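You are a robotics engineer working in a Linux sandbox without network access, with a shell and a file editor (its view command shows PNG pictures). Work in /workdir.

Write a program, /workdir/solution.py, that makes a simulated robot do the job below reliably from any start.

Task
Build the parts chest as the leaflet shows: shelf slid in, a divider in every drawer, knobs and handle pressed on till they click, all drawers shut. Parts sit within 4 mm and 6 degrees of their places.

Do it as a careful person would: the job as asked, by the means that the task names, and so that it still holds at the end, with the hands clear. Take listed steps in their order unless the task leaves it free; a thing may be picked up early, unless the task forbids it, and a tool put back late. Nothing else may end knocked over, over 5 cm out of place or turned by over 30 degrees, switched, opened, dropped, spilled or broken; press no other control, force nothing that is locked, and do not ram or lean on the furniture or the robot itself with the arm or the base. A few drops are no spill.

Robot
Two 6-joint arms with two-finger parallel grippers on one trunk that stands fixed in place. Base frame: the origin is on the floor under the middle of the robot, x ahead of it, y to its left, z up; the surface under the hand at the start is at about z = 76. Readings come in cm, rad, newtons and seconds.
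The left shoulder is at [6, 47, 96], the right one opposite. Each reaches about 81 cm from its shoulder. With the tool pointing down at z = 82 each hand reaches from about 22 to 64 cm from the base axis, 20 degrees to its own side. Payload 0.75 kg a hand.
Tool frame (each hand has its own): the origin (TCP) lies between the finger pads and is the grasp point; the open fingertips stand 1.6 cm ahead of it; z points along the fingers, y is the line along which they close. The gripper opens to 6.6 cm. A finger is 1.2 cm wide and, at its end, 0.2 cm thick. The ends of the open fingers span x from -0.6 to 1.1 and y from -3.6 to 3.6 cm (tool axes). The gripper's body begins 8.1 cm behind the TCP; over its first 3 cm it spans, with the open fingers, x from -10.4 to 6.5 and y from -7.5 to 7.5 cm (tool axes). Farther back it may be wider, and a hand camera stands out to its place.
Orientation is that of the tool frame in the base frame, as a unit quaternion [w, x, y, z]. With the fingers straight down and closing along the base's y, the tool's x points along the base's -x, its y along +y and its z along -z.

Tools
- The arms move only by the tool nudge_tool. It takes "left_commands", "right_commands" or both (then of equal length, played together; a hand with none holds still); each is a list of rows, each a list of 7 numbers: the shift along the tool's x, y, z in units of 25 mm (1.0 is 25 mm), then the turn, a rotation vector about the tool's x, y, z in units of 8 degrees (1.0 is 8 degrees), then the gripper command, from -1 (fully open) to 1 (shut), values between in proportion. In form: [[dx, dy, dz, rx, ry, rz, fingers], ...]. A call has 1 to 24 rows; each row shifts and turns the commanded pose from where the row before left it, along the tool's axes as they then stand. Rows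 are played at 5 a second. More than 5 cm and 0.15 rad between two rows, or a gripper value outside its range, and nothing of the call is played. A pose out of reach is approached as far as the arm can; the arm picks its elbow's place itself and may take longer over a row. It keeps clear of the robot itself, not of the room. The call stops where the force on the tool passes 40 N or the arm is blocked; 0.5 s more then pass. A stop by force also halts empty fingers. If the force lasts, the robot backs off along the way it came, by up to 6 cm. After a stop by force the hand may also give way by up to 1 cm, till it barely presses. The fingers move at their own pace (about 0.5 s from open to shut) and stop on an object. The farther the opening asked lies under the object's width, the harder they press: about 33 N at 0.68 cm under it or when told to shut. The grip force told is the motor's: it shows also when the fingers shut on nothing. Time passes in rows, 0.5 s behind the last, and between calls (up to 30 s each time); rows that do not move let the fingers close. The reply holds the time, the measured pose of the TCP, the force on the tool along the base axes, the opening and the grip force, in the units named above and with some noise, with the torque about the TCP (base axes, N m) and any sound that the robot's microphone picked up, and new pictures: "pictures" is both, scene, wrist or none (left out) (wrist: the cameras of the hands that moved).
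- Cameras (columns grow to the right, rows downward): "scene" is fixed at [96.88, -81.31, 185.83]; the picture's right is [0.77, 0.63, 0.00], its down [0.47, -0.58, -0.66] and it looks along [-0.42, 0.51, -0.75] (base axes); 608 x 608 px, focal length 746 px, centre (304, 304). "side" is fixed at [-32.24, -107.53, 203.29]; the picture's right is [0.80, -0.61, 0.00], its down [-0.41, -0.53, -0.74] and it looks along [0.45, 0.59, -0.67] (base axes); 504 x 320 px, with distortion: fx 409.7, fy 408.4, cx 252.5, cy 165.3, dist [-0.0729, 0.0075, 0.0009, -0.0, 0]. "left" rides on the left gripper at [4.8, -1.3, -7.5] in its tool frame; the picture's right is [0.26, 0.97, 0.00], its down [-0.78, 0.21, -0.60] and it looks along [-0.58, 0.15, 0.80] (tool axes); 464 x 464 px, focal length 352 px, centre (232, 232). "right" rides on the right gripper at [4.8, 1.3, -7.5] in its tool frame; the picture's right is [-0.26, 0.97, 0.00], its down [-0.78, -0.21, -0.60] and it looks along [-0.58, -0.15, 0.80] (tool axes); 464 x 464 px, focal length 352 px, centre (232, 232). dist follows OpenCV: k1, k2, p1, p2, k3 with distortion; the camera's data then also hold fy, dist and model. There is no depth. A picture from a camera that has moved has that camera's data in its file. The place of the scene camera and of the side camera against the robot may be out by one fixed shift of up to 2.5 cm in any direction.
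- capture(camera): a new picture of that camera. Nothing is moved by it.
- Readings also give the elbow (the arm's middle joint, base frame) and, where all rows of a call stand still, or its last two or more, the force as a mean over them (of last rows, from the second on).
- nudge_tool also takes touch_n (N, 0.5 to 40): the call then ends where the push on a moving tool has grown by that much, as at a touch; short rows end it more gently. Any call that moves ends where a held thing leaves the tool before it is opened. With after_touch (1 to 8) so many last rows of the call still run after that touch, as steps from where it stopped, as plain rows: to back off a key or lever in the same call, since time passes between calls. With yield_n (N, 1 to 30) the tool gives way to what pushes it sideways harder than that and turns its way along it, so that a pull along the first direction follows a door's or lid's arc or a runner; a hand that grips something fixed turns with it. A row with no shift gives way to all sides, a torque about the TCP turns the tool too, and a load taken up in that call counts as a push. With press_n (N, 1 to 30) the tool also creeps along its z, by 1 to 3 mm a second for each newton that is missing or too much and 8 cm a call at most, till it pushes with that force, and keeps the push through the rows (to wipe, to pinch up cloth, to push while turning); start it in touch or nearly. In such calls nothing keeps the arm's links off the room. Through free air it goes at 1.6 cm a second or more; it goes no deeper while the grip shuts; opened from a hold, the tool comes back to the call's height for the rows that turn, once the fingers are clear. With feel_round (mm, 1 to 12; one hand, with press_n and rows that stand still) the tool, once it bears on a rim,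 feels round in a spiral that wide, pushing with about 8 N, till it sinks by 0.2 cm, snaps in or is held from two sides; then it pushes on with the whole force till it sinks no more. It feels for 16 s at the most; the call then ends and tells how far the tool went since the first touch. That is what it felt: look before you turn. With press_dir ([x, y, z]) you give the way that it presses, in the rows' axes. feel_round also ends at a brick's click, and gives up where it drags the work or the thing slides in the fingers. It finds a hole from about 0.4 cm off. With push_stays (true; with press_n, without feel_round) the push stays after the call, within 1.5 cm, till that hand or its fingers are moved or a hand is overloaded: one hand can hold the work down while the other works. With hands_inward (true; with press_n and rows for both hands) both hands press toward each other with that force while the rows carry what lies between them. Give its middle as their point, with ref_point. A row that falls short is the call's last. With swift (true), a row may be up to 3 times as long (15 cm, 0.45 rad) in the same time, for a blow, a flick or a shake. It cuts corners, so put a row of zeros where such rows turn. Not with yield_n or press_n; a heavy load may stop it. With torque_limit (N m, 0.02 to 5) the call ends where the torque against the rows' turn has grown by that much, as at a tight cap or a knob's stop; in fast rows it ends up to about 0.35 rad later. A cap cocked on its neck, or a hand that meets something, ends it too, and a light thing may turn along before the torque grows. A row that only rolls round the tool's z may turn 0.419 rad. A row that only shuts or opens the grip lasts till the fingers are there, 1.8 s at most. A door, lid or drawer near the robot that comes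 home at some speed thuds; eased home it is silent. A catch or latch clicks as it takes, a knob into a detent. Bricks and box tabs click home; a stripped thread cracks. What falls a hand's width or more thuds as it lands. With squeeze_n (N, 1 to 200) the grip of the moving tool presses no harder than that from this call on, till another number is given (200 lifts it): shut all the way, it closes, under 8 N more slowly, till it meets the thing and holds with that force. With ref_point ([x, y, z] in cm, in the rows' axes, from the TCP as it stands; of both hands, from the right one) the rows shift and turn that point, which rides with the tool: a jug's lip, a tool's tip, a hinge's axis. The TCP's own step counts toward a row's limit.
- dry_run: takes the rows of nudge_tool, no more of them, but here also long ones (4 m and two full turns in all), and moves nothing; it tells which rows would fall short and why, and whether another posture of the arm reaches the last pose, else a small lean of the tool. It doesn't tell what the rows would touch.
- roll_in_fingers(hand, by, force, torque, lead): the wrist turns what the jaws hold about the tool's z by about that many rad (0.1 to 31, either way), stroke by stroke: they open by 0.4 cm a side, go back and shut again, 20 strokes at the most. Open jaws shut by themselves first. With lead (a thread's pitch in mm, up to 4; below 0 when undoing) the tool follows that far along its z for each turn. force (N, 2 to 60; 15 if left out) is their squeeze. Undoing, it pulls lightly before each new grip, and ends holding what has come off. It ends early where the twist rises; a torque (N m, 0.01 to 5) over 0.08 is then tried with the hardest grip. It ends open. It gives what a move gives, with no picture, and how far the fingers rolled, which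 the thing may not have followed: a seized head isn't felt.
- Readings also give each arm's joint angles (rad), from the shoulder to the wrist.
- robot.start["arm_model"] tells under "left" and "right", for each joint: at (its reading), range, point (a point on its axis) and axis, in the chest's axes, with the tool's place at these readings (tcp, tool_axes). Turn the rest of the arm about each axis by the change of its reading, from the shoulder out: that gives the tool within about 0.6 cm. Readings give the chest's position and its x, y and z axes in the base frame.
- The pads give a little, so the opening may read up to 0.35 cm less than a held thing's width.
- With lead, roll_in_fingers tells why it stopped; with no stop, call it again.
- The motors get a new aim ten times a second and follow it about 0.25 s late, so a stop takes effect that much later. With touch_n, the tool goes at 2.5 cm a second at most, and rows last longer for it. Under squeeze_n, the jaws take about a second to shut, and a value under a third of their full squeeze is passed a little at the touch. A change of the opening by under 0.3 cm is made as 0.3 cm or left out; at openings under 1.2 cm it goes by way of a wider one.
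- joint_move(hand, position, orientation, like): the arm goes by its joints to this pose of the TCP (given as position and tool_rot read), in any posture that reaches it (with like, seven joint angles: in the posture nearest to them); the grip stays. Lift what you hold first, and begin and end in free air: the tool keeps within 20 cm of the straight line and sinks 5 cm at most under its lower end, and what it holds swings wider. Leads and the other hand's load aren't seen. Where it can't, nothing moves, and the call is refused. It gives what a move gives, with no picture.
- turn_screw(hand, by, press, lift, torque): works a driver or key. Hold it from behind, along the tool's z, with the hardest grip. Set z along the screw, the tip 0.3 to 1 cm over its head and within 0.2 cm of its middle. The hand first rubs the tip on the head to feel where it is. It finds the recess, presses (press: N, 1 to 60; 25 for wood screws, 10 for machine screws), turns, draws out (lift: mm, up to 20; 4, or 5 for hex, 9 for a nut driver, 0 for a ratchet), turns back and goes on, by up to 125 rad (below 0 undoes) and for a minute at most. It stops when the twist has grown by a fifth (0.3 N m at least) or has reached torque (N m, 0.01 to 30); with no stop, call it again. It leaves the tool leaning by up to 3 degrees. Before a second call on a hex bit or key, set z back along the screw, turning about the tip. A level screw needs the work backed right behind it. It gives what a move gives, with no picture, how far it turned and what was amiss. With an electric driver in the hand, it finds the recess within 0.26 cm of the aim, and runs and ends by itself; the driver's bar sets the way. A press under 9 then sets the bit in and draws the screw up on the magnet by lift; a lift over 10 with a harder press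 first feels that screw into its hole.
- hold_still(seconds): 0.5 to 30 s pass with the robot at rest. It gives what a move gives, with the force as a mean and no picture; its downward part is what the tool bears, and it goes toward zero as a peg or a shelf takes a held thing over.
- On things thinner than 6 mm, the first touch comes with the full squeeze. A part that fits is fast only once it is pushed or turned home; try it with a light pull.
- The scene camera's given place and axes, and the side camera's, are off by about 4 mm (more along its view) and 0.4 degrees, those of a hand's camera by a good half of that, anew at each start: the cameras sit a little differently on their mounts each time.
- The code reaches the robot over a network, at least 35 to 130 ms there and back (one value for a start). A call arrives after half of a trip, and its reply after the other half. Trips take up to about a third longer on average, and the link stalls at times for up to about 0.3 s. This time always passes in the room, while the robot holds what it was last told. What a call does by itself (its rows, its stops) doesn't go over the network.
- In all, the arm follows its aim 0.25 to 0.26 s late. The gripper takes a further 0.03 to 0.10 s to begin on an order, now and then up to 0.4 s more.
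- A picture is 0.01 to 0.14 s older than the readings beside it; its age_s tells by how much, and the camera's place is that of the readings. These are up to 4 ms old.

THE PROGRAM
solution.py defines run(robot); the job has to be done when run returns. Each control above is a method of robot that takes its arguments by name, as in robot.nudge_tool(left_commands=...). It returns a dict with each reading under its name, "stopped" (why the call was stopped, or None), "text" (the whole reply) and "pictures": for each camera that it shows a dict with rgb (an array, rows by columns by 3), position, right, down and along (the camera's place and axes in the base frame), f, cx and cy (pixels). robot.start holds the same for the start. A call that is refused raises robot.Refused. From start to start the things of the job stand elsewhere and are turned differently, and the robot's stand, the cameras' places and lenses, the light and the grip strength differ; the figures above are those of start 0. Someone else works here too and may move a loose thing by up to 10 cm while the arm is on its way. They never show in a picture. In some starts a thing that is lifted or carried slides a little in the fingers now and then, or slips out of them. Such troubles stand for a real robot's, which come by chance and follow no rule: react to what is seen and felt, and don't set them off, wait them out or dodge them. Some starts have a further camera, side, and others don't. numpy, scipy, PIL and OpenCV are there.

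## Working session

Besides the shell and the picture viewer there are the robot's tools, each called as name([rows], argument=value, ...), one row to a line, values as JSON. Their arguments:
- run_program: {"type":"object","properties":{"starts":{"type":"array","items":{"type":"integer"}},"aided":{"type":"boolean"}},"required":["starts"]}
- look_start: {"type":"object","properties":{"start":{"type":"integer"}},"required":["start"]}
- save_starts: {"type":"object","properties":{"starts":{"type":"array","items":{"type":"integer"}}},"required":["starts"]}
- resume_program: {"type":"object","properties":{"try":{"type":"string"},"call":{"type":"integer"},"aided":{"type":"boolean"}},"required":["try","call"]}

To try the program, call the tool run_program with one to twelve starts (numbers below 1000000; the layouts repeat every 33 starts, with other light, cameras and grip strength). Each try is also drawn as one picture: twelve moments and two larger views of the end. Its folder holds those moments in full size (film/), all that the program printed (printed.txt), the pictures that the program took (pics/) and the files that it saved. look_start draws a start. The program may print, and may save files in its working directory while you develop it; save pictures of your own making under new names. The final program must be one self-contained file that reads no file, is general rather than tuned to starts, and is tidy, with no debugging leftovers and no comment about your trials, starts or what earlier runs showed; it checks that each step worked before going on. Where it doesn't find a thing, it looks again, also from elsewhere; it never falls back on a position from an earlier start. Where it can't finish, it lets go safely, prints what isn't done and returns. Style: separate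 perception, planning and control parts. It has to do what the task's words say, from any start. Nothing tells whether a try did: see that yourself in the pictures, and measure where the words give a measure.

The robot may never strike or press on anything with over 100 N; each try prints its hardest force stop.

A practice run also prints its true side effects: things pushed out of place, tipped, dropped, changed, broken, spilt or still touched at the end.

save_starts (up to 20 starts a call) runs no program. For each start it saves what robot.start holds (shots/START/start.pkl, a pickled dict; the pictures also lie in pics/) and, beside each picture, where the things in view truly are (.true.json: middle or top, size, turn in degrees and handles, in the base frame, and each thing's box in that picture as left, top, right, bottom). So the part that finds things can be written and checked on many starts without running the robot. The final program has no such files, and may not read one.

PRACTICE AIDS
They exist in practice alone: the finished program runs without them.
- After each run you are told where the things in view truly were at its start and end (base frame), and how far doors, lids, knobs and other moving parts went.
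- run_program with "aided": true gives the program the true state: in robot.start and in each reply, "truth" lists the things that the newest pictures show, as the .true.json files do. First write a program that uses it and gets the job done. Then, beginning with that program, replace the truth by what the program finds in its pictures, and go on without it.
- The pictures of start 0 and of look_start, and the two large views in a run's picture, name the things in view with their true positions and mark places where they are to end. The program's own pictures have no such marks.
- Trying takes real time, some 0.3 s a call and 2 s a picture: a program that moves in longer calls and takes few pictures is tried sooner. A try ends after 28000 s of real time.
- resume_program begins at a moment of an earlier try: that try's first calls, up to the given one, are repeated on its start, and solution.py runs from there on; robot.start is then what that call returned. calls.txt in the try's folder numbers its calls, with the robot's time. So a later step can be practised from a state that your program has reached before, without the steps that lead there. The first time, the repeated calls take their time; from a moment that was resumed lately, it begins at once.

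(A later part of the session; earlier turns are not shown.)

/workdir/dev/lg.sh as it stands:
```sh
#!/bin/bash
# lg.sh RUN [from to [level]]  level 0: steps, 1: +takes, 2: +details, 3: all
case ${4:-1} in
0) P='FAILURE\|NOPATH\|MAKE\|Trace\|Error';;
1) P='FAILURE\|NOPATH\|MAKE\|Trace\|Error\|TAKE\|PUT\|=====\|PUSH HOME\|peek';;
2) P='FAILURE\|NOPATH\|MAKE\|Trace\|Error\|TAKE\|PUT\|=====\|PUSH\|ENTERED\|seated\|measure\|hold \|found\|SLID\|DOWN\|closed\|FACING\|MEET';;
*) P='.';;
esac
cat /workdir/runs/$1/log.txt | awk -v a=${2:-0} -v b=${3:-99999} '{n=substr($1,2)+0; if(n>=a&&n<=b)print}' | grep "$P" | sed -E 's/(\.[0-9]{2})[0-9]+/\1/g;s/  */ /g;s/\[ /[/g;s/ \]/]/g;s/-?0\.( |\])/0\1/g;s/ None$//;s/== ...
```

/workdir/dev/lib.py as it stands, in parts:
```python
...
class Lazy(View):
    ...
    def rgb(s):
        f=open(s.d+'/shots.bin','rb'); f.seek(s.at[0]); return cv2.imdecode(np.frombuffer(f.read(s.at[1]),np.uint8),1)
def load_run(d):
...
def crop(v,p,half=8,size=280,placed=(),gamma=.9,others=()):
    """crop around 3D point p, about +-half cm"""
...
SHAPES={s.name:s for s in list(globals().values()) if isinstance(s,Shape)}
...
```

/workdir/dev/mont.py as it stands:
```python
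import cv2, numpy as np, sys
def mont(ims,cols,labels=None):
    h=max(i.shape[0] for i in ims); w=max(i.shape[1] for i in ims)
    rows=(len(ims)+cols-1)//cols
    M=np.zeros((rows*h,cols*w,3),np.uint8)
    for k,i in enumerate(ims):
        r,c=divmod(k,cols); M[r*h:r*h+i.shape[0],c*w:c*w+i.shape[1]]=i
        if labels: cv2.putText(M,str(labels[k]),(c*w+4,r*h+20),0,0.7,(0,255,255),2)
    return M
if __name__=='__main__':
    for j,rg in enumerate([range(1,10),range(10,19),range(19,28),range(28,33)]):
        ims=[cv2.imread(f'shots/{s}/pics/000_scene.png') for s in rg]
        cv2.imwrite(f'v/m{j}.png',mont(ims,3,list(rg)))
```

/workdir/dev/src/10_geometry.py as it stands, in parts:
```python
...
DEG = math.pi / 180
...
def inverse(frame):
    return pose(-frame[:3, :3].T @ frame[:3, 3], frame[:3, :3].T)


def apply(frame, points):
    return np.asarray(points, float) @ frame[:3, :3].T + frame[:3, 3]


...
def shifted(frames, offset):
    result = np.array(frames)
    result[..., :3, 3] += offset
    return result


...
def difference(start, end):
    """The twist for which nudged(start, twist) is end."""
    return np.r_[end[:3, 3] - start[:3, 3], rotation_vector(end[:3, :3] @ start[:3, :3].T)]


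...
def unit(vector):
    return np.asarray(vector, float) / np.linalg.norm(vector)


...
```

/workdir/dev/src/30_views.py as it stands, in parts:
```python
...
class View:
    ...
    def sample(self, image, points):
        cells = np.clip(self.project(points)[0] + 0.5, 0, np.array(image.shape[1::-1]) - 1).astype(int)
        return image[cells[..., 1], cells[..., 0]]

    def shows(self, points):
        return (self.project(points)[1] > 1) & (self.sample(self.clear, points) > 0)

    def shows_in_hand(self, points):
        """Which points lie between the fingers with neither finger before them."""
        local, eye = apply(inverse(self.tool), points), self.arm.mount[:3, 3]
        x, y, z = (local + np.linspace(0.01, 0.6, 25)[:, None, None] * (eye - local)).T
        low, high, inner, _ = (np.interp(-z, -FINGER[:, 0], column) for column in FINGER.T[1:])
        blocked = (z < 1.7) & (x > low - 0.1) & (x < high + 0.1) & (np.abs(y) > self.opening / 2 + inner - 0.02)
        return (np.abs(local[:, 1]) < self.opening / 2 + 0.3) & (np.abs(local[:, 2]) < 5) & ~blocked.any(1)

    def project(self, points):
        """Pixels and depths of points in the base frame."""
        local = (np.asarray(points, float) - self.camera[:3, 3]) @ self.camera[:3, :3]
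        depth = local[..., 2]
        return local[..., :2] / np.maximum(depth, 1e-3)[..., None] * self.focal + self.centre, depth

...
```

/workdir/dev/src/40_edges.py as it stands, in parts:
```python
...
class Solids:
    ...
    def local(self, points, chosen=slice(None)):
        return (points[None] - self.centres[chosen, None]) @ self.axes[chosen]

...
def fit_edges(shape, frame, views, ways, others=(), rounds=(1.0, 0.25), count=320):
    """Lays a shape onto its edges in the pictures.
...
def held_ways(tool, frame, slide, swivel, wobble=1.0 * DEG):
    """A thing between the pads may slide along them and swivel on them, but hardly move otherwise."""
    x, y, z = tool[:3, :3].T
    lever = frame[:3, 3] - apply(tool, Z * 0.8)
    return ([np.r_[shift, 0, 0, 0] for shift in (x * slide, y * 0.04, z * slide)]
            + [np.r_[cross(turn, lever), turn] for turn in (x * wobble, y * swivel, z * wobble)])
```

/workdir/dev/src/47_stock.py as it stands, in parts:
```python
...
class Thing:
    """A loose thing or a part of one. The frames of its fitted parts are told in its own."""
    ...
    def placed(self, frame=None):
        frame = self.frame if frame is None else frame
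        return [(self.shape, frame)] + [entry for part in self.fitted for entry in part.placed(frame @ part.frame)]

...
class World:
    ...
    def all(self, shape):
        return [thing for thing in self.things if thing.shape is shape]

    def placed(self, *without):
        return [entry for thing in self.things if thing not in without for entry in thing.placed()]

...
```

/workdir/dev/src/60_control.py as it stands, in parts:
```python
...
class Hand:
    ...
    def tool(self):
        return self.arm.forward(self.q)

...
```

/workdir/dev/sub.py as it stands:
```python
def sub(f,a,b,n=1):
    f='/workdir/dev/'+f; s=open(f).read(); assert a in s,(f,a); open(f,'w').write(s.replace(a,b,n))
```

```bash
cd /workdir/dev; cat src/45* src/47*; cat t_hold.py; cat devtail.py; cat e11.py; cat build.py; cat simall.sh
```

```text
# ---------------------------------------------------------------------------
# Perception: finding things by their colour in charts of the bench
# ---------------------------------------------------------------------------

WHOLE_BENCH = np.array([(30.0, -76.0), (86.0, 68.0)])


class Chart:
    """Several views laid over each other on a level grid; columns run along x and rows along y."""

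    def __init__(self, views, area=WHOLE_BENCH, cell=0.35):
        self.views, self.corner, self.cell = views, np.array(area[0], float), cell
        self.size = tuple(int(count) for count in (area[1] - self.corner) / cell)
        self.places = self.corner + cell * np.stack(np.meshgrid(*map(np.arange, self.size)), -1)

    def cell_at(self, frame):
        return tuple(np.round((frame[:2, 3] - self.corner) / self.cell).astype(int)[::-1])

    def share(self, stuff, height, prior=0.0):
        """How far the views agree that each cell at a height shows a stuff, and the weight of those views."""
        total, weight = np.zeros((2, *self.size[::-1]), np.float32)
        for view in self.views:
            homography = view.level_homography(self.corner, self.cell, TABLE_Z + height)
            columns, rows = (np.arange(count, dtype=np.float32) for count in self.size)
            depth = (homography[2, 0] * columns + homography[2, 2]).astype(np.float32) \
                + (homography[2, 1] * rows).astype(np.float32)[:, None]
            usable = view.clear if stuff == "green" else view.clear & (view.stuffs["green"] < 128)
            layers = warp(cv2.merge([view.stuffs[stuff] * usable, usable * 255]), homography, self.size)
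            sharpness = np.where(depth > 1, 30 / np.maximum(depth, 18), 0) ** 3 / 255
            total += sharpness * layers[..., 0]
            weight += sharpness * layers[..., 1]
        return (total + 0.15 * prior) / (weight + 0.15), weight

    def covered(self, outline):
        cells = np.round((np.asarray(outline)[:, :2] - self.corner) / self.cell * 16).astype(np.int32)
        return cv2.fillConvexPoly(np.zeros(self.size[::-1], np.uint8), cv2.convexHull(cells), 1, shift=4) > 0

    def stencil(self, rectangles, yaw, radius):
        image = np.zeros((2 * radius + 1,) * 2, np.uint8)
        for x0, x1, y0, y1 in rectangles:
            corners = np.array([(x0, y0), (x1, y0), (x1, y1), (x0, y1)]) @ rot_z(yaw)[:2, :2].T
            cv2.fillConvexPoly(image, np.round((corners / self.cell + radius) * 16).astype(np.int32), 255, shift=4)
        return image.astype(np.float32)

    def matches(self, share, inside, around, yaws, apart, most, least=0.3):
        """The best poses and scores of a pattern that has the stuff inside and none around it."""
        radius = int(np.max(np.hypot(*np.abs(np.array(around)).reshape(-1, 2, 2).max(2).T)) / self.cell) + 2
        best, turned = np.full(share.shape, -1, np.float32), np.zeros(share.shape)
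        for yaw in yaws:
            core = self.stencil(inside, yaw, radius)
            rim = np.maximum(self.stencil(around, yaw, radius) - cv2.dilate(core, None), 0)
            score = cv2.filter2D(share, -1, core / core.sum() - rim / rim.sum(), borderType=cv2.BORDER_CONSTANT)
            turned[score > best] = yaw
            best = np.maximum(best, score)
        found = []
        while len(found) < most and best.max() > least:
            cell = np.unravel_index(best.argmax(), best.shape)
            found.append((flat_pose(*self.places[cell], turned[cell]), float(best[cell])))
            best[np.linalg.norm(self.places - self.places[cell], axis=2) < apart] = -1
        return found

    def slabs(self, share, shape, most, least=0.3, rim=1.2, step=7.5):
        """Poses and scores of patches with a shape's outline."""
        x, y = shape.high[:2] - self.cell / 2
        return self.matches(share, [(-x, x, -y, y)], [(-x - rim, x + rim, -y - rim, y + rim)],
                            np.arange(-90, 90, step) * DEG, 1.8 * min(x, y), most, least)


def around(frame, reach):
    return frame[:2, 3] + np.array([[-reach], [reach]])


def nearest_views(views, frame, count):
    """The views that show a place, the closest first."""
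    showing = [view for view in views if view.shows(frame[:3, 3] + Z)]
    return sorted(showing, key=lambda view: np.linalg.norm(view.camera[:3, 3] - frame[:3, 3]))[:count]


def footprint(shape, frame, margin=0.0):
    bounds = zip(shape.low - margin, shape.high + margin)
    return apply(frame, list(itertools.product(*bounds)))[:, :2]


def facing_evidence(thing, frame, views, others):
    """By how many pieces of edge the pictures bear out the marks of the front better than at the other end."""
    marks, chance = (CASE_MARKS, 0.68) if thing.shape is CASE else (DRAWER_MARKS, 0.4)
    for part in thing.parts(DIVIDER) + thing.parts(KNOB):
        marks = marks.joined(part.shape, part.frame[:3, 3])

    def evidence(candidate):
        support, count = edge_support(marks, candidate, views, thing.placed(candidate) + others)
        return (support - chance) * count
    return evidence(frame) - evidence(turned(frame))


def best_fits(fits, least, most=1):
    """The frames of the best supported fits that do not lie on one another."""
    frames = []
    for frame, support, count in sorted(fits, key=lambda fit: 2 / (fit[2] + 1) - fit[1]):
        if support > least and count >= 12 and all(distance(frame, other) > 1.3 for other in frames):
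            frames.append(frame)
    return frames[:most]


def aim_knob(views, middle):
    """The fit of a knob that lies on its side near a place: the red body, and the way its steel pin points."""
    chart = Chart(views, around(pose(middle), 2.6), 0.1)
    red, steel = (chart.share(stuff, middle[2] - TABLE_Z)[0] for stuff in ("red", "steel"))
    centre = middle[:2]
    for reach in (1.6, 1.2):
        weights = red ** 4 * (np.linalg.norm(chart.places - centre, axis=2) < reach) + 1e-9
        centre = np.tensordot(weights, chart.places, 2) / weights.sum()
    offsets = chart.places - centre
    pin = steel ** 2 * (np.abs(np.linalg.norm(offsets, axis=2) - 1.3) < 0.3)
    bearings = np.arctan2(offsets[..., 1], offsets[..., 0])
    yaws = np.arange(0, 360, 6) * DEG
    scores = np.array([np.sum(pin * np.exp(12 * np.cos(bearings - yaw) - 12)) for yaw in yaws])
    peaks = np.flatnonzero((scores >= np.roll(scores, 1)) & (scores >= np.roll(scores, -1)))
    fits = [fit_edges(KNOB, flat_pose(*centre, yaws[peak], middle[2]) @ pose(X * KNOB_LENGTH / 2),
                      views[:3], level_ways(0.12, 7 * DEG), count=160)
            for peak in sorted(peaks, key=lambda index: -scores[index])[:3]]
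    return max(fits, key=lambda fit: fit[1])


def refit_knob(fit, frame, views, ways, others=()):
    """A poor fit of a knob, or a clearly better one in which it has turned or rolled from its frame."""
    middle = frame @ pose(-X * KNOB_LENGTH / 2)
    starts = [turned(middle, yaw * DEG) @ pose(X * KNOB_LENGTH / 2) for yaw in range(30, 360, 30)]
    starts.append(aim_knob(views, middle[:3, 3])[0])
    best = max((fit_edges(KNOB, start, views, ways, others, count=160) for start in starts), key=lambda other: other[1])
    return best if best[1] > fit[1] + 0.06 else fit


class Finder:
    """Searches views of the bench for things, leaving out the places of those that are known."""

    def __init__(self, views, world):
        self.views, self.world, self.chart = views, world, Chart(views)

    @property
    def known(self):
        return self.world.placed()

    def find(self, shape, most):
        searches = {LEAFLET: self.leaflet, CASE: self.case, DRAWER: self.drawers, SHELF: self.shelf, REST: self.rest,
                    HANDLE: self.handle, KNOB: self.knobs, DIVIDER: self.dividers}
        return searches[shape](most) if shape in searches else self.plank(shape)

    def share(self, stuff, height, without=(), margin=0.8, prior=0.0):
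        """A stuff's share in the chart, blank under the leaflet and under known things of some shapes."""
        share = self.chart.share(stuff, height, prior)[0]
        for shape, frame in self.known:
            if shape is LEAFLET:
                share[self.chart.covered(apply(frame, [(x, y, 0) for x in (1, 40) for y in (-24, 24)]))] = 0
            elif shape in without:
                share[self.chart.covered(footprint(shape, frame, margin))] = 0
        return share

    def blockers(self, frame):
        return [entry for entry in self.known if entry[0] in (CASE, DRAWER) and distance(entry[1], frame) > 1.5]

    def fit(self, shape, frame, ways, count=4, rounds=(1.0, 0.25)):
        views = nearest_views(self.views, frame @ pose(shape.middle), count)
        return fit_edges(shape, frame, views, ways, self.blockers(frame), rounds)

    def faced(self, thing, frame, habit):
        """The frame, turned round if its front shows at the other end; habit favours the way the thing faced."""
        views = self.views if thing.shape is CASE else nearest_views(self.views, frame, 4)
        evidence = facing_evidence(thing, frame, views, self.blockers(frame))
        return frame if evidence + habit * frame[:3, 0] @ thing.frame[:3, 0] > 0 else turned(frame)

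    def leaflet(self, most):
        share = 1 - self.share("bench", 0.3, prior=0.3) ** 0.5
        found = self.chart.matches(share, [(0, 7, -20.5, 20.5)], [(-4, 7, -25, 25)], np.arange(-30, 31, 3) * DEG, 30, most)
        return [fit_edges(LEAFLET, flat @ pose(axes=rot_y(LEAFLET_LEAN)), self.views, level_ways(0.7, 1.5 * DEG))[0]
                for flat, _ in found]

    def case(self, most):
        found = self.chart.slabs(self.share("green", CASE_TOP, prior=0.6) ** 3, CASE, most)
        return best_fits([self.fit(CASE, flat, level_ways(0.5, 3 * DEG), 8) for flat, _ in found], 0.45)

    def drawers(self, most):
        share = self.share("steel", DRAWER_TOP, (CASE, DRAWER, SHELF, RACK), 0.3) ** 1.5
        return best_fits([self.fit(DRAWER, flat, level_ways(0.3, 4 * DEG))
                          for flat, _ in self.chart.slabs(share, DRAWER, most + 4, rim=0.9)], 0.55, most)

    def shelf(self, most):
        """The shelf may lie on the bench, on its rest or aslant with one edge on each."""
        ways = level_ways(0.4, 3 * DEG) + tilting_ways(0.3, 4 * DEG)
        starts = [pose(Z * 0.2), pose(Z * 1.6)] + [pose(Z * height, rotation(sign * tilt * DEG * axis)) for sign in (1, -1)
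                                                  for height, tilt, axis in ((0.9, 11, Y), (1.5, 20, Y), (1.0, 7, X))]
        return best_fits([self.fit(SHELF, flat @ start, ways, rounds=(1.0, 0.5, 0.2)) for start in starts for flat, _ in
                          self.chart.slabs(self.share("steel", 1.2, (CASE, DRAWER, RACK)), SHELF, most)], 0.55)

    def handle(self, most):
        """The handle lies on its side or stands on its pins."""
        fits, bar = [], (-0.2, 0.2, -3.2, 3.2)
        for stance, bars in ((HANDLE_LYING, [bar, (0.5, 2.6, 3.8, 4.2), (0.5, 2.6, -4.2, -3.8)]), (HANDLE_STANDING, [bar])):
            share = np.sqrt(self.share("steel", apply(stance, Z * BAR_Z)[2], (CASE, DRAWER, SHELF, RACK), 0.5))
            wide = cv2.morphologyEx(share, cv2.MORPH_OPEN, np.ones((int(2.2 / self.chart.cell),) * 2))
            share[self.chart.places[..., 0] < self.world.edge] = 0
            found = self.chart.matches(np.maximum(share - wide, 0), bars, [(-1.5, bars[-1][1] + 1.5, -5.4, 5.4)],
                                       np.arange(0, 360, 7.5) * DEG, 3, 3, 0.3)
            fits += [self.fit(HANDLE, flat @ stance, level_ways(0.25, 4 * DEG), 6) for flat, _ in found]
        log("handles", [(desc(f), round(s, 2), c) for f, s, c in fits if s > 0.6])
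        return best_fits([fit for fit in fits if apply(fit[0], Z * BAR_Z)[0] > self.world.edge + 1], 0.68, most)

    def knobs(self, most):
        """A knob lies on the bench or on one of the strips."""
        raised = np.any([np.zeros(self.chart.size[::-1], bool)] + [
            self.chart.covered(footprint(*entry)) for entry in self.known if entry[0] in (LONG_STRIP, SHORT_STRIP)], 0)
        heights = KNOB_RADIUS + raised * LONG_STRIP.high[2]
        share = sum(self.share("red", height, (KNOB,), 0.2) * (heights == height) for height in np.unique(heights))
        found = self.chart.matches(share, [(-0.5, 0.5, -0.5, 0.5)], [(-2.2, 2.2, -2.2, 2.2)], [0.0], 1.6, most, 0.4)
        return [aim_knob(nearest_views(self.views, flat, 4), flat[:3, 3] + Z * heights[self.chart.cell_at(flat)])[0]
                for flat, _ in found]

    def dividers(self, most):
        """The dividers stand in the slots of the rack."""
        taken = [frame for shape, frame in self.known if shape is DIVIDER]
        slots = [rack @ slot for shape, rack in self.known if shape is RACK for slot in SLOTS]
        return best_fits([self.fit(DIVIDER, slot, level_ways(0.1, 1 * DEG)) for slot in slots
                          if all(distance(slot, frame) > 1.6 for frame in taken)], 0.5, most)

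    def woodwork(self):
        share = np.sqrt(self.share("wood", 1.3, (LONG_STRIP, RACK, SHORT_STRIP), 1.2, prior=0.1))
        return share * (self.chart.places[..., 1] < 30)

    def plank(self, shape):
        share = self.woodwork()
        if shape is RACK:
            share = cv2.morphologyEx(share, cv2.MORPH_CLOSE, np.ones((4, 4)))
        return [self.fit(shape, flat, level_ways(0.3, 2 * DEG))[0] for flat, _ in self.chart.slabs(share, shape, 1, step=4)]

    def rest(self, most):
        rails = [(-3.8, 3.8, 4.4, 5.7), (-3.8, 3.8, -5.7, -4.4), (-1, 1, -4.4, 4.4)]
        found = self.chart.matches(self.woodwork(), rails, [(-5, 5, -7, 7)], np.arange(-90, 90, 5) * DEG, 9, most, 0.25)
        return [flat for flat, _ in found]

    def bench_edge(self):
        """The x at which the bench begins."""
        profile = np.percentile(self.chart.share("bench", 0, prior=0.5)[0], 70, axis=0)
        xs = self.chart.places[0, :, 0]
        return float(np.max(xs[(profile < 0.8) & (xs < 44)], initial=xs[0])) + self.chart.cell

    def clutter(self):
        """Places of whatever else stands on the bench; its height is not known."""
        chart = self.chart
        share, weight = chart.share("bench", 1.0, prior=0.5)
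        foreign = (share < 0.3) & (weight > 0.2) & (chart.places[..., 0] > self.world.edge + 8)
        for shape, frame in self.known:
            foreign &= ~chart.covered(footprint(shape, frame, 3.5))
            if shape is LEAFLET:
                foreign &= ~chart.covered(apply(frame, [(x, y, 0) for x in (1, 40) for y in (-24, 24)]))
        _, labels, sizes, _ = cv2.connectedComponentsWithStats(foreign.astype(np.uint8))
        return chart.places[foreign & (sizes[labels, cv2.CC_STAT_AREA] * chart.cell ** 2 > 25)]

    def blind_spots(self):
        """Places beside the case that it hides from all the views."""
        chart = self.chart
        blind = chart.share("red", KNOB_RADIUS)[1] < 0.25
        return np.vstack([np.zeros((0, 2))] + [
            chart.places[blind & chart.covered(footprint(CASE, frame, 9)) & ~chart.covered(footprint(CASE, frame, 1.2))]
            for shape, frame in self.known if shape is CASE])
# ---------------------------------------------------------------------------
# Perception: keeping stock of what stands where
# ---------------------------------------------------------------------------

STOCK = {LEAFLET: 1, CASE: 1, LONG_STRIP: 1, RACK: 1, SHORT_STRIP: 1, REST: 1,
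         DIVIDER: 6, DRAWER: 6, SHELF: 1, KNOB: 6, HANDLE: 1}
PARTS = (CASE, SHELF, DIVIDER, KNOB, DRAWER, HANDLE)


class Thing:
    """A loose thing or a part of one. The frames of its fitted parts are told in its own."""

    def __init__(self, shape):
        self.shape, self.frame, self.fitted = shape, np.eye(4), []
        self.seat, self.home, self.setbacks = None, False, 0

    def placed(self, frame=None):
        frame = self.frame if frame is None else frame
        return [(self.shape, frame)] + [entry for part in self.fitted for entry in part.placed(frame @ part.frame)]

    @property
    def look(self):
        """The shape that it shows. Drawers have too much play in their bays to serve as marks of the case."""
        whole = self.shape
        for part in self.fitted:
            whole = whole.joined(part.look, part.frame[:3, 3], part.home and part.shape not in (DRAWER, HANDLE))
        return whole

    def parts(self, shape):
        return [part for part in self.fitted if part.shape is shape]

    @property
    def underside(self):
        return np.vstack([apply(seat, shape.underside) for shape, seat in self.placed(np.eye(4))
                          if shape is self.shape or shape is KNOB])


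class World:
    """The things on the bench and in the hands, and those that have gone from their last known places."""

    def __init__(self):
        self.things, self.lost = [], []
        self.edge, self.clutter, self.blind = None, np.zeros((0, 2)), np.zeros((0, 2))

    def all(self, shape):
        return [thing for thing in self.things if thing.shape is shape]

    def placed(self, *without):
        return [entry for thing in self.things if thing not in without for entry in thing.placed()]

    def lacking(self, shape):
        entries = self.placed() + [entry for thing in self.lost for entry in thing.placed()[1:]]
        return STOCK[shape] - sum(entry[0] is shape for entry in entries)

    def lose(self, thing):
        if thing in self.things:
            self.things.remove(thing)
            self.lost.append(thing)

    def regain(self, thing):
        self.lost.remove(thing)
        self.things.append(thing)

    def nearest_lost(self, shape, frame):
        """The distance to the nearest lost thing of a shape, and that thing."""
        return min(((distance(thing.frame, frame), thing) for thing in self.lost if thing.shape is shape),
                   key=lambda entry: entry[0], default=(math.inf, None))

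    def fit(self, part, target, seat, short=0 * Z):
        self.things.remove(part)
        part.seat, part.frame, part.home = seat, shifted(seat, short), not np.any(short)
        target.fitted.append(part)

    def unfit(self, part, target):
        target.fitted.remove(part)
        part.frame = target.frame @ part.frame
        self.lost.append(part)


def confirm_things(world, finder, held):
    """Sharpens the poses of the things that the views bear out, and loses those that they deny."""
    for thing in [thing for thing in world.things if thing not in held]:
        frame, support, count = finder.fit(thing.look, thing.frame, level_ways(0.2, 2 * DEG))
        if thing.shape is KNOB and 0.55 < support < 0.85:
            frame, support, count = refit_knob((frame, support, count), frame, nearest_views(finder.views, frame, 3),
                                               level_ways(0.15, 7 * DEG), finder.blockers(frame))
        log("confirm", thing.shape.name, dd(thing.frame, frame), round(support, 2), count)
        if count >= 12 and support < 0.55:
            world.lose(thing)
        elif count >= 12:
            thing.frame = finder.faced(thing, frame, 6) if thing.shape in (CASE, DRAWER) and not thing.fitted else frame


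def search_things(world, finder, shape):
    """Finds those that are lacking of a shape; each is taken for the lost one that was nearest."""
    frames = finder.find(shape, world.lacking(shape))
    for frame in sorted(frames, key=lambda found: world.nearest_lost(shape, found)[0]):
        known = world.nearest_lost(shape, frame)[1]
        thing = known or Thing(shape)
        if shape in (CASE, DRAWER):
            frame = finder.faced(thing, frame, 6 if known or shape is DRAWER else 0)
        log("found", shape.name, desc(frame), known and dd(known.frame, frame))
        thing.frame = frame
        if known:
            world.lost.remove(known)
        world.things.append(thing)


def take_stock(world, views, held=()):
    finder = Finder(views, world)
    world.edge = world.edge or finder.bench_edge()
    confirm_things(world, finder, held)
    for shape in STOCK:
        if world.lacking(shape) > 0:
            search_things(world, finder, shape)
        for thing in [thing for thing in world.lost if thing.shape is shape and shape not in PARTS]:
            world.regain(thing)
    if not held:
        world.clutter = finder.clutter()
        world.blind = finder.blind_spots() if any(map(world.lacking, PARTS)) else np.zeros((0, 2))
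from lib import *
import lib,re
for run in sys.argv[1:]:
    D,arms,V=load_run('/workdir/runs/'+run); LG=[l for l in open('/workdir/runs/'+run+'/log.txt') if re.match(r'\[\d+\] hold',l)]
    H=[(V['h'][k],pl) for t,k,pl in D['fits'] if t=='h']
    for (v,pl),l in zip(H,LG):
        n=[float(x) for x in re.findall(r'-?\d+\.?\d*(?:e-?\d+)?',l)]
        if n[-1]==1: continue
        t=Thing(SHAPES[pl[0][0]]); F=pl[0][1]
        for nm,f in pl[1:]:
            p=Thing(SHAPES[nm]); p.frame=inverse(F)@f; p.home=True; t.fitted.append(p)
        prior=F@inverse(nudged(np.eye(4),np.r_[n[1:4],np.array(n[4:7])*DEG])); L=[]; lib.log=lambda *a:L.append(a)
        fit_held(t,prior,v,[]); print(run,v.call,t.shape.name,'old',n[1:4],n[7:9],'new',*L[-1][2:])
import pickle, time
np.set_printoptions(precision=2, suppress=True, linewidth=200)
CALLS = []
class Spy:
    """logs all calls (without pixels, which the run folder keeps)"""
    def __init__(s, robot): s.r = robot; s.start = robot.start; s.Refused = robot.Refused; s.last = robot.start
    def __getattr__(s, name):
        f = getattr(s.r, name)
        def call(**kw):
            rep = f(**kw); s.last = rep
            CALLS.append((name, kw, {k: v for k, v in rep.items() if k != 'pictures'}))
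            return rep
        return call
LOGF = open('log.txt', 'w', buffering=1)
T0 = time.time()
def log(*a):
    if a[0] in ('=====', 'FAILURE'): a += (f'cpu{time.process_time():.0f} w{time.time() - T0:.0f}',)
    print(f'[{len(CALLS)}]', *a, file=LOGF)
_pp = plan_path
def plan_path(arm, relief, other, start, goal, opening, load=None, level_load=False):
    try: return _pp(arm, relief, other, start, goal, opening, load, level_load)
    except NoWay:
        def info(T):
            c = [m for m in (1.4, .6, 0, -.5) if relief.clears_hand(T[None], opening, max(m, 0), m)[0] and (load is None or relief.clears(T[None], load, max(m, 0), floor=min(m, .8))[0])]
            return f'p{T[:3,3].round(0)} z{T[:3,2].round(1)} q{arm.solve(T).round(1)} clear{c[:1]} gap{gap_between(body_balls(arm,T,opening),other):.0f}'
        log('NOPATH', arm.side, load is not None, info(start)); log('NOPATH', info(goal))
        raise
SAVED = {}; BIN = open('shots.bin', 'wb')
def keep(tag, views):
    for v in (views if isinstance(views, list) else [views]):
        if not hasattr(v, 'at'):
            b = cv2.imencode('.png', v.rgb)[1].tobytes(); v.at = (BIN.tell(), len(b)); BIN.write(b); BIN.flush()
        SAVED.setdefault(tag, []).append(dict(at=v.at, side=v.arm.side if v.arm else None, motors=v.motors, opening=v.opening, camera=v.camera, f=v.focal, call=len(CALLS)))
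FITS = []
def shot(tag, view, placed=()):
    keep(tag, view); FITS.append((tag, len(SAVED[tag]) - 1, [(s.name, f.copy()) for s, f in placed]))
def desc(F): return np.r_[F[:3, 3], yaw_of(F) / DEG, np.degrees(np.arccos(np.clip(F[2, 2], -1, 1)))]
def dd(A, B):
    d = difference(np.eye(4), inverse(A) @ B); return np.r_[d[:3], d[3:] / DEG].round(2)
def dump(rig):
    pickle.dump(dict(calls=CALLS, saved=SAVED, cal={s: h.arm.calibration for s, h in rig.hands.items()}, white={s: h.arm.bench_colour for s, h in rig.hands.items()}, fits=FITS), open('dump.pkl', 'wb'))
def truth(rig, name):
    return [t for t in rig.robot.last.get('truth', []) if name in t['name']]
def where():
    import traceback,sys
    return '>'.join(f.name for f in traceback.extract_tb(sys.exc_info()[2])[1:])
def run(robot):
    rig = Rig(Spy(robot))
    try: experiment(rig)
    except Exception:
        import traceback; log(traceback.format_exc()); print(traceback.format_exc().splitlines()[-1][-150:])
    finally: dump(rig)
def usecal(rig, name):
    for s, c in pickle.load(open('/workdir/dev/' + name, 'rb')).items(): rig.hands[s].arm.set_calibration(c)
def st(h, tag=''):
    log(tag, h.side, 'p', h.tool[:3, 3], 'aim', h.arm.forward(h.aim + h.arm.offsets + h.sag)[:3, 3], 'F', h.force, 'open', h.opening, h.squeeze, h.rig.robot.last['stopped'], *[f'{k}={v}' for k, v in h.rig.robot.last.items() if 'allow' not in k and not k.startswith('left j') and k.split('_')[0] not in ('left', 'right', 'clock', 'text', 'pictures', 'stopped', 'chest position', 'chest axes', 'truth')])
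NAMES = {'case': 'case', 'shelf': 'ribbed shelf', 'drawer': 'steel drawer', 'divider': 'drawer divider', 'knob': 'red knob', 'handle': 'handle'}
def last_truth():
    for n, kw, r in CALLS[::-1]:
        if r.get('truth'): return r['truth']
    return []
def true_of(shape, frame):
    c = apply(frame, shape.middle); T = last_truth(); T = T['things'] if isinstance(T, dict) else T
    T = [t for t in T if NAMES[shape.name] in t['name'] and 'strip' not in t['name']]
    return min(T, key=lambda t: np.linalg.norm(t['centre'] - c)) if T else None
def true_offset(w, shape, target, seat, frame=None):
    """true centre of the part from its seated centre, in the target's axes"""
    a, b = true_of(shape, target.frame @ seat if frame is None else frame), true_of(target.shape, target.frame)
    if not a or not b: return None
    R = target.frame[:3, :3]
    if R[2, 2] > 0.999:
        yaw = (b['yaw'] + 90) * DEG; yaw += math.pi * (abs(wrap(yaw - yaw_of(target.frame))) > 1.6)
        if abs(wrap(yaw - yaw_of(target.frame))) < 0.1: R = rot_z(yaw)
    return (R.T @ (np.array(a['centre']) - b['centre']) + target.shape.middle - apply(seat, shape.middle)).round(2)
def report(d, views):
    est = apply(inverse(d.anchor) @ d.part.frame, d.part.shape.middle) - apply(d.seat, d.part.shape.middle)
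    tr = true_offset(None, d.part.shape, d.target, d.seat, d.part.frame)
    log('SIGHT', d.part.shape.name, 'lead', d.offset(), 'rot', dd(d.anchor @ d.seat, d.part.frame)[3:], 'ERR', None if tr is None else (est - tr).round(2))
    for v in views:
        own = v.arm is d.hand.arm; T = d.anchor if own else d.target.frame
        shot('o' if own else 'w', v, d.target.placed(T) + d.part.placed(T @ inverse(d.anchor) @ d.part.frame))
def extras(r):
    return [l[:200] for l in r['text'].splitlines() if not l.startswith(('left_', 'right_', 'chest', 'clock', 'stops so', 'left joints', 'right joints', 'truth'))]
def yaw_of(frame): return math.atan2(frame[1, 0], frame[0, 0])
def wrap(angle): return (angle + math.pi) % (2 * math.pi) - math.pi
def experiment(rig):
    b = Builder(rig)
    try: b.build(); b.let_go()
    finally:
        pickle.dump([(s.name, F) for s, F in b.world.placed()], open('end.pkl', 'wb'))
        n = open('log.txt').read().count('FAILURE')
        print(len(CALLS), 'calls', n, 'failures; left', len(b.undone()))
import glob,sys
def source():
    return '\n\n'.join(open(f).read() for f in sorted(glob.glob('/workdir/dev/src/*.py')))
if __name__=='__main__':
    s=source()
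    for t in sys.argv[1:]: s+='\n\n'+open('/workdir/dev/'+t).read()
    open('/workdir/solution.py','w').write(s)
    compile(s,'solution.py','exec')
#!/bin/bash
# simall.sh RANGE1 RANGE2
timeout 1500 python3 sim.py ${1:-0:16} a > /tmp/s0 2>&1 &
timeout 1500 python3 sim.py ${2:-16:33} b > /tmp/s1 2>&1; wait
cat /tmp/s0 /tmp/s1 | sed "s/no way to bring the/NB/g;s/ where it is needed//g;s/>make_room//g;s/'//g" | cut -c1-210
```

```bash
cd /workdir/dev; python3 - <<'E'
from sub import sub
sub('src/30_views.py','''    def shows(self, points):
        return (self.project(points)[1] > 1) & (self.sample(self.clear, points) > 0)
''','''    def frames(self, points):
        pixels, depths = self.project(points)
        return (depths > 1) & np.all((pixels > 4) & (pixels < np.array(self.rgb.shape[1::-1]) - 5), axis=-1)

    def shows(self, points):
        return self.frames(points) & (self.sample(self.clear, points) > 0)
''')
sub('src/30_views.py','''        return (np.abs(local[:, 1]) < self.opening / 2 + 0.3) & (np.abs(local[:, 2]) < 5) & ~blocked.any(1)''',
'''        between = (np.abs(local[:, 1]) < self.opening / 2 + 0.3) & (np.abs(local[:, 2]) < 5)
        return self.frames(points) & between & ~blocked.any(1)''')
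E
ls /workdir/runs | grep 022; time python3 t_hold.py $(ls /workdir/runs | grep 022) 2>&1 | cut -c1-200
```

```text
022_start1
022_start10
022_start11
022_start15
022_start27
022_start4
022_start1 178 drawer old [-0.05, -0.01, -0.02] [0.7, 103.0] new [-0.03 -0.01 -0.03 -0.01  0.28 -0.01] 0.77 91 1
022_start1 301 drawer old [-0.03, -0.02, -0.04] [0.71, 103.0] new [-0.05 -0.02 -0.03 -0.57 -0.27 -0.11] 0.82 90 1
022_start1 303 drawer old [0.07, -0.03, -0.05] [0.65, 103.0] new [-0.05  0.02 -0.04  0.47  0.62  0.12] 0.72 90 2
022_start1 381 drawer old [0.07, -0.0, -0.05] [0.72, 103.0] new [ 0.07  0.   -0.05 -0.11 -0.06  0.28] 0.82 91 1
022_start1 383 drawer old [-0.02, -0.0, -0.02] [0.67, 103.0] new [-0.02  0.01 -0.02  0.05  0.23 -0.14] 0.76 91 1
022_start1 441 drawer old [0.02, 0.0, -0.03] [0.72, 103.0] new [ 0.01  0.   -0.02 -0.23 -0.22 -0.01] 0.82 89 1
022_start1 443 drawer old [0.01, 0.02, -0.04] [0.67, 103.0] new [ 0.    0.02 -0.03  0.5   0.07  0.04] 0.76 89 1
022_start1 848 drawer old [0.01, -0.01, -0.06] [0.68, 95.0] new [ 0.01 -0.01 -0.06 -0.05  0.65 -0.29] 0.77 83 1
022_start1 850 drawer old [-0.02, -0.0, -0.02] [0.71, 95.0] new [-0.02  0.01 -0.01 -0.3  -0.08  0.26] 0.77 84 1
022_start10 48 case old [-0.73, 0.33, 0.02] [0.64, 36.0] new [ 0.06 -1.1  -0.86 -6.18  1.57 -4.92] 0.85 45 2
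022_start10 99 drawer old [0.0, -0.01, -0.02] [0.59, 52.0] new [ 0.01 -0.01 -0.03 -0.07  0.17 -0.11] 0.8 33 1
022_start10 100 drawer old [0.0, -0.01, 0.01] [0.58, 52.0] new [ 0.   -0.01  0.   -0.18  0.47 -0.26] 0.85 33 1
022_start10 932 drawer old [-0.63, -0.02, 0.88] [0.61, 39.0] new [-0.19 -0.02  0.47 -0.23  3.93 -0.56] 0.33 81 1
022_start10 961 drawer old [-0.03, -0.01, -1.09] [0.56, 27.0] new [-0.02 -0.03 -2.78  0.7  -1.29  0.16] 0.91 77 4
022_start10 1156 drawer old [0.01, -0.05, 0.01] [0.66, 103.0] new [ 0.01 -0.05  0.01 -0.23  0.03  0.41] 0.73 88 1
022_start10 1157 drawer old [-0.01, 0.04, 0.01] [0.68, 103.0] new [-0.02  0.03  0.02  0.4   0.38  0.02] 0.75 89 1
022_start11 256 drawer old [0.01, 0.03, -0.0] [0.71, 103.0] new [ 0.    0.03  0.01 -0.   -0.28  0.13] 0.8 92 1
022_start11 258 drawer old [-0.09, 0.01, -0.02] [0.69, 103.0] new [-0.05  0.01 -0.03  0.35  0.56 -0.05] 0.74 92 1
022_start11 389 drawer old [-0.09, -0.0, -0.1] [0.68, 103.0] new [-0.09  0.   -0.1  -0.86  0.16  0.02] 0.74 91 1
022_start11 785 drawer old [-0.01, 0.02, -0.0] [0.64, 78.0] new [-0.01  0.03  0.   -0.33  0.1   0.07] 0.79 58 1
022_start11 786 drawer old [0.11, -0.03, -0.1] [0.62, 78.0] new [ 0.1  -0.02 -0.1   0.1  -3.09 -0.02] 0.77 58 1
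022_start11 811 drawer old [-0.01, 0.03, -0.04] [0.46, 108.0] new [-0.    0.03 -0.05  0.18  0.16  0.  ] 0.74 58 1
022_start11 932 drawer old [-0.08, -0.03, -0.04] [0.7, 95.0] new [-0.07 -0.03 -0.04  0.26 -0.05 -0.4 ] 0.77 88 1
022_start11 1087 drawer old [0.02, 0.04, -0.01] [0.7, 103.0] new [ 0.02  0.03 -0.01  0.07 -0.08 -0.31] 0.77 90 1
022_start11 1088 drawer old [-0.03, -0.02, 0.05] [0.72, 103.0] new [-0.03 -0.01  0.05 -0.48  0.34 -0.1 ] 0.77 90 1
022_start11 1178 drawer old [-0.07, -0.06, -0.05] [0.68, 103.0] new [ 0.05  0.02 -0.06 -0.4  -0.27 -0.1 ] 0.77 91 1
022_start11 1179 drawer old [0.07, 0.03, 0.0] [0.72, 103.0] new [ 0.09  0.04 -0.01  1.   -0.91  0.07] 0.79 91 1
022_start15 120 drawer old [-0.08, -0.02, -0.11] [0.71, 103.0] new [ 0.01  0.05 -0.13  1.    0.48  0.04] 0.72 94 3
022_start15 178 drawer old [-0.03, -0.05, -0.02] [0.69, 103.0] new [ 0.03 -0.06 -0.06 -0.13 -0.28  0.11] 0.77 90 1
022_start15 179 drawer old [0.0, -0.03, -0.06] [0.65, 103.0] new [ 0.   -0.04 -0.06 -0.49  0.13 -0.17] 0.73 90 1
022_start15 257 drawer old [-0.04, -0.02, -0.07] [0.62, 103.0] new [-0.01 -0.03 -0.08 -0.6   0.54 -0.13] 0.7 90 2
022_start15 310 drawer old [0.01, -0.05, -0.02] [0.72, 103.0] new [ 0.03 -0.06 -0.03 -0.07 -0.03 -0.35] 0.78 93 1
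022_start15 373 drawer old [0.04, -0.06, -0.07] [0.67, 103.0] new [ 0.01 -0.06 -0.06  0.01 -0.1  -0.07] 0.77 90 1
022_start15 375 drawer old [-0.12, -0.04, 0.02] [0.71, 103.0] new [-0.09 -0.04  0.01 -0.47  0.82 -0.06] 0.8 89 1
022_start15 797 drawer old [0.13, -0.03, 0.06] [0.71, 103.0] new [ 0.13 -0.04  0.06  0.08 -1.5   0.52] 0.76 94 1
022_start15 798 drawer old [-0.12, 0.02, 0.07] [0.69, 103.0] new [-0.12  0.01  0.07  0.65  3.26  0.21] 0.75 94 1
022_start15 906 case old [-0.0, -0.18, -0.03] [0.53, 40.0] new [-0.01 -0.15 -0.05 -0.16  0.64  1.2 ] 0.83 23 1
022_start15 907 case old [-0.02, 0.1, -0.04] [0.54, 40.0] new [-0.06  0.1  -0.05  0.56  0.58  0.53] 0.9 23 1
022_start15 1044 case old [-0.05, 0.17, -0.11] [0.54, 39.0] new [-0.04  0.12 -0.09  0.54  0.95  1.49] 0.89 22 1
022_start15 1045 case old [0.02, 0.22, -0.1] [0.54, 39.0] new [ 0.01  0.19 -0.09  0.95  0.27  0.95] 0.86 25 1
022_start27 120 drawer old [-0.09, 0.03, 0.03] [0.71, 95.0] new [-0.09  0.04  0.03  0.19  0.36 -0.09] 0.79 86 1
022_start27 121 drawer old [0.03, -0.02, -0.0] [0.67, 95.0] new [ 0.03 -0.02 -0.   -0.11 -0.97 -0.21] 0.73 86 1
022_start27 135 drawer old [0.0, 0.05, 0.03] [0.71, 95.0] new [ 0.01  0.04  0.01  0.51 -0.04 -0.17] 0.77 84 1
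022_start27 136 drawer old [-0.01, -0.01, 0.0] [0.68, 95.0] new [-0.01 -0.02 -0.   -0.17  0.1   0.22] 0.76 84 1
022_start27 212 drawer old [-0.04, -0.0, -0.05] [0.7, 91.0] new [-0.03 -0.01 -0.04 -0.3   0.28 -0.04] 0.8 77 1
022_start27 225 drawer old [0.1, 0.02, -0.09] [0.67, 103.0] new [ 0.09  0.01 -0.09  0.13 -1.27 -1.1 ] 0.75 84 1
022_start27 227 drawer old [-0.01, -0.06, 0.07] [0.71, 103.0] new [-0.01 -0.06  0.07 -0.4   0.53  0.78] 0.8 85 1
022_start27 237 drawer old [0.06, -0.01, -0.07] [0.7, 73.0] new [ 0.   -0.03 -0.02 -0.09  0.12  0.15] 0.87 50 1
022_start27 239 drawer old [0.23, 0.03, 0.12] [0.61, 73.0] new [-0.04 -0.02  0.04 -0.62  0.61 -0.12] 0.87 50 1
022_start27 292 drawer old [0.01, 0.02, 0.01] [0.64, 95.0] new [-0.01  0.03  0.02 -0.03  0.17 -0.17] 0.78 86 1
022_start27 293 drawer old [0.38, -0.07, -2.07] [0.57, 95.0] new [ 0.13 -0.04 -2.22 -0.57 -0.58 -0.11] 0.77 75 4
022_start27 306 drawer old [0.05, -0.01, -0.12] [0.66, 103.0] new [ 0.05 -0.01 -0.12 -0.54 -1.16 -0.64] 0.72 84 1
022_start27 307 drawer old [0.0, -0.05, 0.09] [0.67, 103.0] new [-0.   -0.05  0.09  0.04  0.38  0.89] 0.77 84 1
022_start27 378 drawer old [0.02, 0.01, -1.93] [0.79, 95.0] new [ 0.03 -0.   -1.93 -0.42 -0.6  -0.83] 0.88 80 1
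022_start27 393 handle old [0.1, 0.02, 0.2] [0.68, 25.0] new [ 0.54  0.    0.66 -0.22  3.08 -0.72] 0.83 21 2
022_start27 488 drawer old [-0.03, -0.05, 0.08] [0.72, 73.0] new [ 0.07 -0.02  0.03 -0.07  0.45 -0.42] 0.96 54 1
022_start27 807 drawer old [0.03, 0.01, -0.09] [0.7, 103.0] new [ 0.04  0.02 -0.09  0.73  0.63 -0.18] 0.78 90 1
022_start27 808 drawer old [0.03, -0.03, 0.03] [0.69, 103.0] new [ 0.   -0.04  0.03 -0.76 -1.34  0.18] 0.77 88 1
022_start27 879 drawer old [-0.21, 0.03, 0.05] [0.68, 95.0] new [-0.21  0.03  0.05  0.14 -0.66 -0.38] 0.75 86 1
022_start27 880 drawer old [-0.01, 0.01, -0.0] [0.69, 95.0] new [-0.01  0.01 -0.   -0.12  1.42  0.09] 0.76 86 1
real	0m5.438s
user	0m4.820s
sys	0m0.250s
```

```bash
cd /workdir/dev; cat kv.py; W=200 ./lg.sh 022_start10 920 965 2
```

```text
from lib import *
# kv.py run cols size half sel(tag@calls) : crops about the (last) placed thing
D,arms,V=load_run('/workdir/runs/'+sys.argv[1]); ims=[];lab=[]
for a in sys.argv[5:]:
    t,c=a.split('@'); name=None
    if '/' in c: c,name=c.split('/')
    C=list(eval('np.r_['+c+']'))
    for tag,k,pl in D['fits']:
        v=V[tag][k]
        if tag in t.split(',') and v.call in C and (name is None or any(n==name for n,_ in pl)):
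            pl=[(SHAPES[n],f) for n,f in pl]; s,F=[p for p in pl if p[0].name==name][-1] if name else pl[0]
            ims.append(crop(v,apply(F,s.middle),float(sys.argv[4]),int(sys.argv[3]),pl,.7,[q for q in pl if q[0].opaque])); lab.append(f'{tag}{v.call}{v.arm.side[0]}')
cv2.imwrite('/workdir/v/a.png',mont(ims,int(sys.argv[2]),lab))
922 measure drawer [53.81 23.69 76.04 -119.04 0.3] [0 0.02 0.04 -0.03 -0.3 0] 0.92 87
929 closed 5.09
930 hold drawer [0.01 -0.05 0.08 -0.16 -0.28 0.63] 0.88 81 1
932 hold drawer [-0.63 -0.02 0.88 -0.27 -2.3 0.75] 0.61 39 6
950 FAILURE the drawer is not seen where it was fit_knob>attempts>sight cpu57 w853
952 PUT knob [37.55 -14. 76.8 -30 0]
954 hold knob [0.22 0.02 -0.03 -0.03 1.82 0.55] 0.96 27 1
958 measure knob [37.79 -14.22 76.86 -30.72 0.02] [0.16 -0.06 0.06 0.02 0 -0.69] 1.0 32
958 PUT drawer [57.55 22. 76. -150 0]
961 hold drawer [-0.03 -0.01 -1.09 1.44 0.38 0.21] 0.56 27 6
965 measure drawer [58.19 22.98 76. -154.8 0.02] [-0.14 -0.68 0 0.02 0 -5.59] 0.94 28
```

```bash
cd /workdir/dev; python3 kv.py 022_start10 4 300 8 h@930,932,961 h@48 && cp ../v/a.png ../v/b.png; python3 kv.py 022_start27 3 300 5 h@393,293,378; python3 - <<'E'
import cv2,numpy as np
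a=cv2.imread('/workdir/v/a.png');b=cv2.imread('/workdir/v/b.png')
a=np.pad(a,((0,0),(0,b.shape[1]-a.shape[1]),(0,0)));cv2.imwrite('/workdir/v/a.png',np.vstack([b,a]))
E
```

```text
(no output)
```

View /workdir/v/a.png

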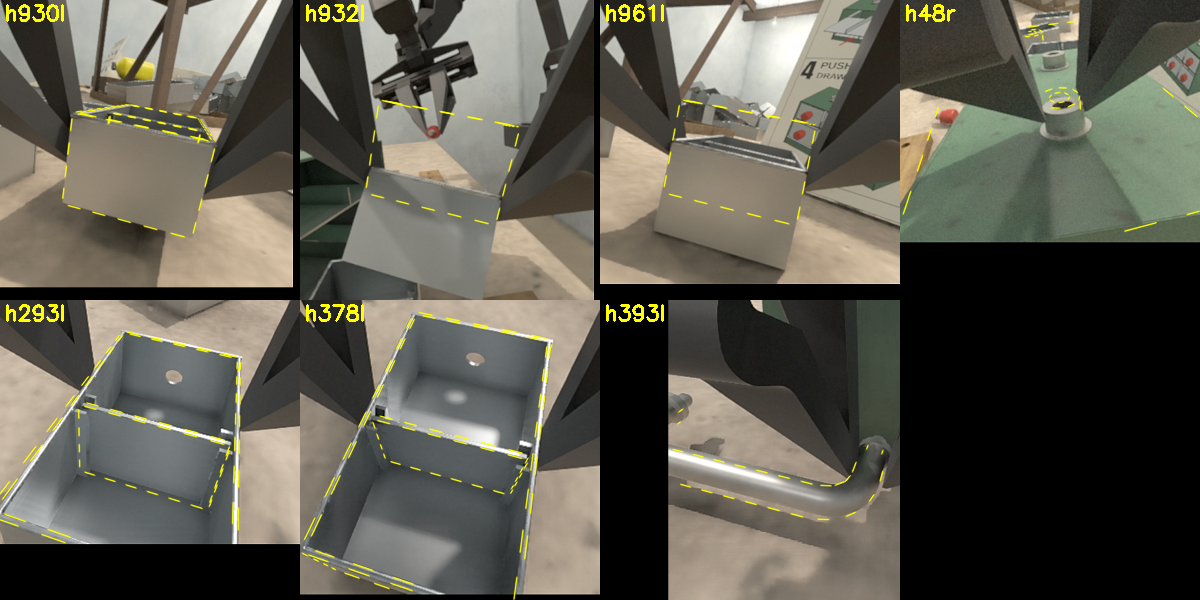

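```bash
cd /workdir/dev; cat > /tmp/t.py <<'E'
import sys; sys.path.insert(0,'/workdir/dev')
from lib import *
D,arms,V=load_run('/workdir/runs/022_start10')
H={V['h'][k].call:(V['h'][k],pl) for t,k,pl in D['fits'] if t=='h'}
v0,pl=H[930]; v,_=H[932]
t=Thing(SHAPES[pl[0][0]]); F=pl[0][1]
for nm,f in pl[1:]:
    p=Thing(SHAPES[nm]); p.frame=inverse(F)@f; p.home=True; t.fitted.append(p)
frame=v.tool@inverse(v0.tool)@F
ways = held_ways(view.tool if 0 else v.tool, frame, 0.2, 3 * DEG)
down = unit(-Z + v.tool[2, 1] * v.tool[:3, 1])
ims=[]
for drop in (0.7,1.3,1.9,2.5,3):
    f,s,c=fit_edges(t.look, shifted(frame, drop*down), [v], ways)
    print(drop,np.round(difference(np.eye(4),inverse(frame)@f)*[1,1,1,57,57,57],2),s,c)
    ims.append(crop(v,apply(f,t.shape.middle),8,300,t.placed(f),.7,t.placed(f)))
cv2.imwrite('/workdir/v/a.png',mont(ims,5))
E
python3 /tmp/t.py
```

```text
0.7 [ 0.1   0.13 -0.95  0.84 -5.05 -2.  ] 0.36505502462387085 77
1.3 [ 0.37  0.03 -1.88  0.24 -7.59 -0.37] 0.4441673457622528 81
1.9 [ 0.39  0.1  -1.88  0.61 -7.55 -1.15] 0.42874982953071594 81
2.5 [ 0.3   0.06 -2.35  0.64 -3.37 -0.01] 0.32810696959495544 84
3 [ 0.72  0.02 -3.12 -0.52 -8.76 -0.54] 0.38880547881126404 77
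```

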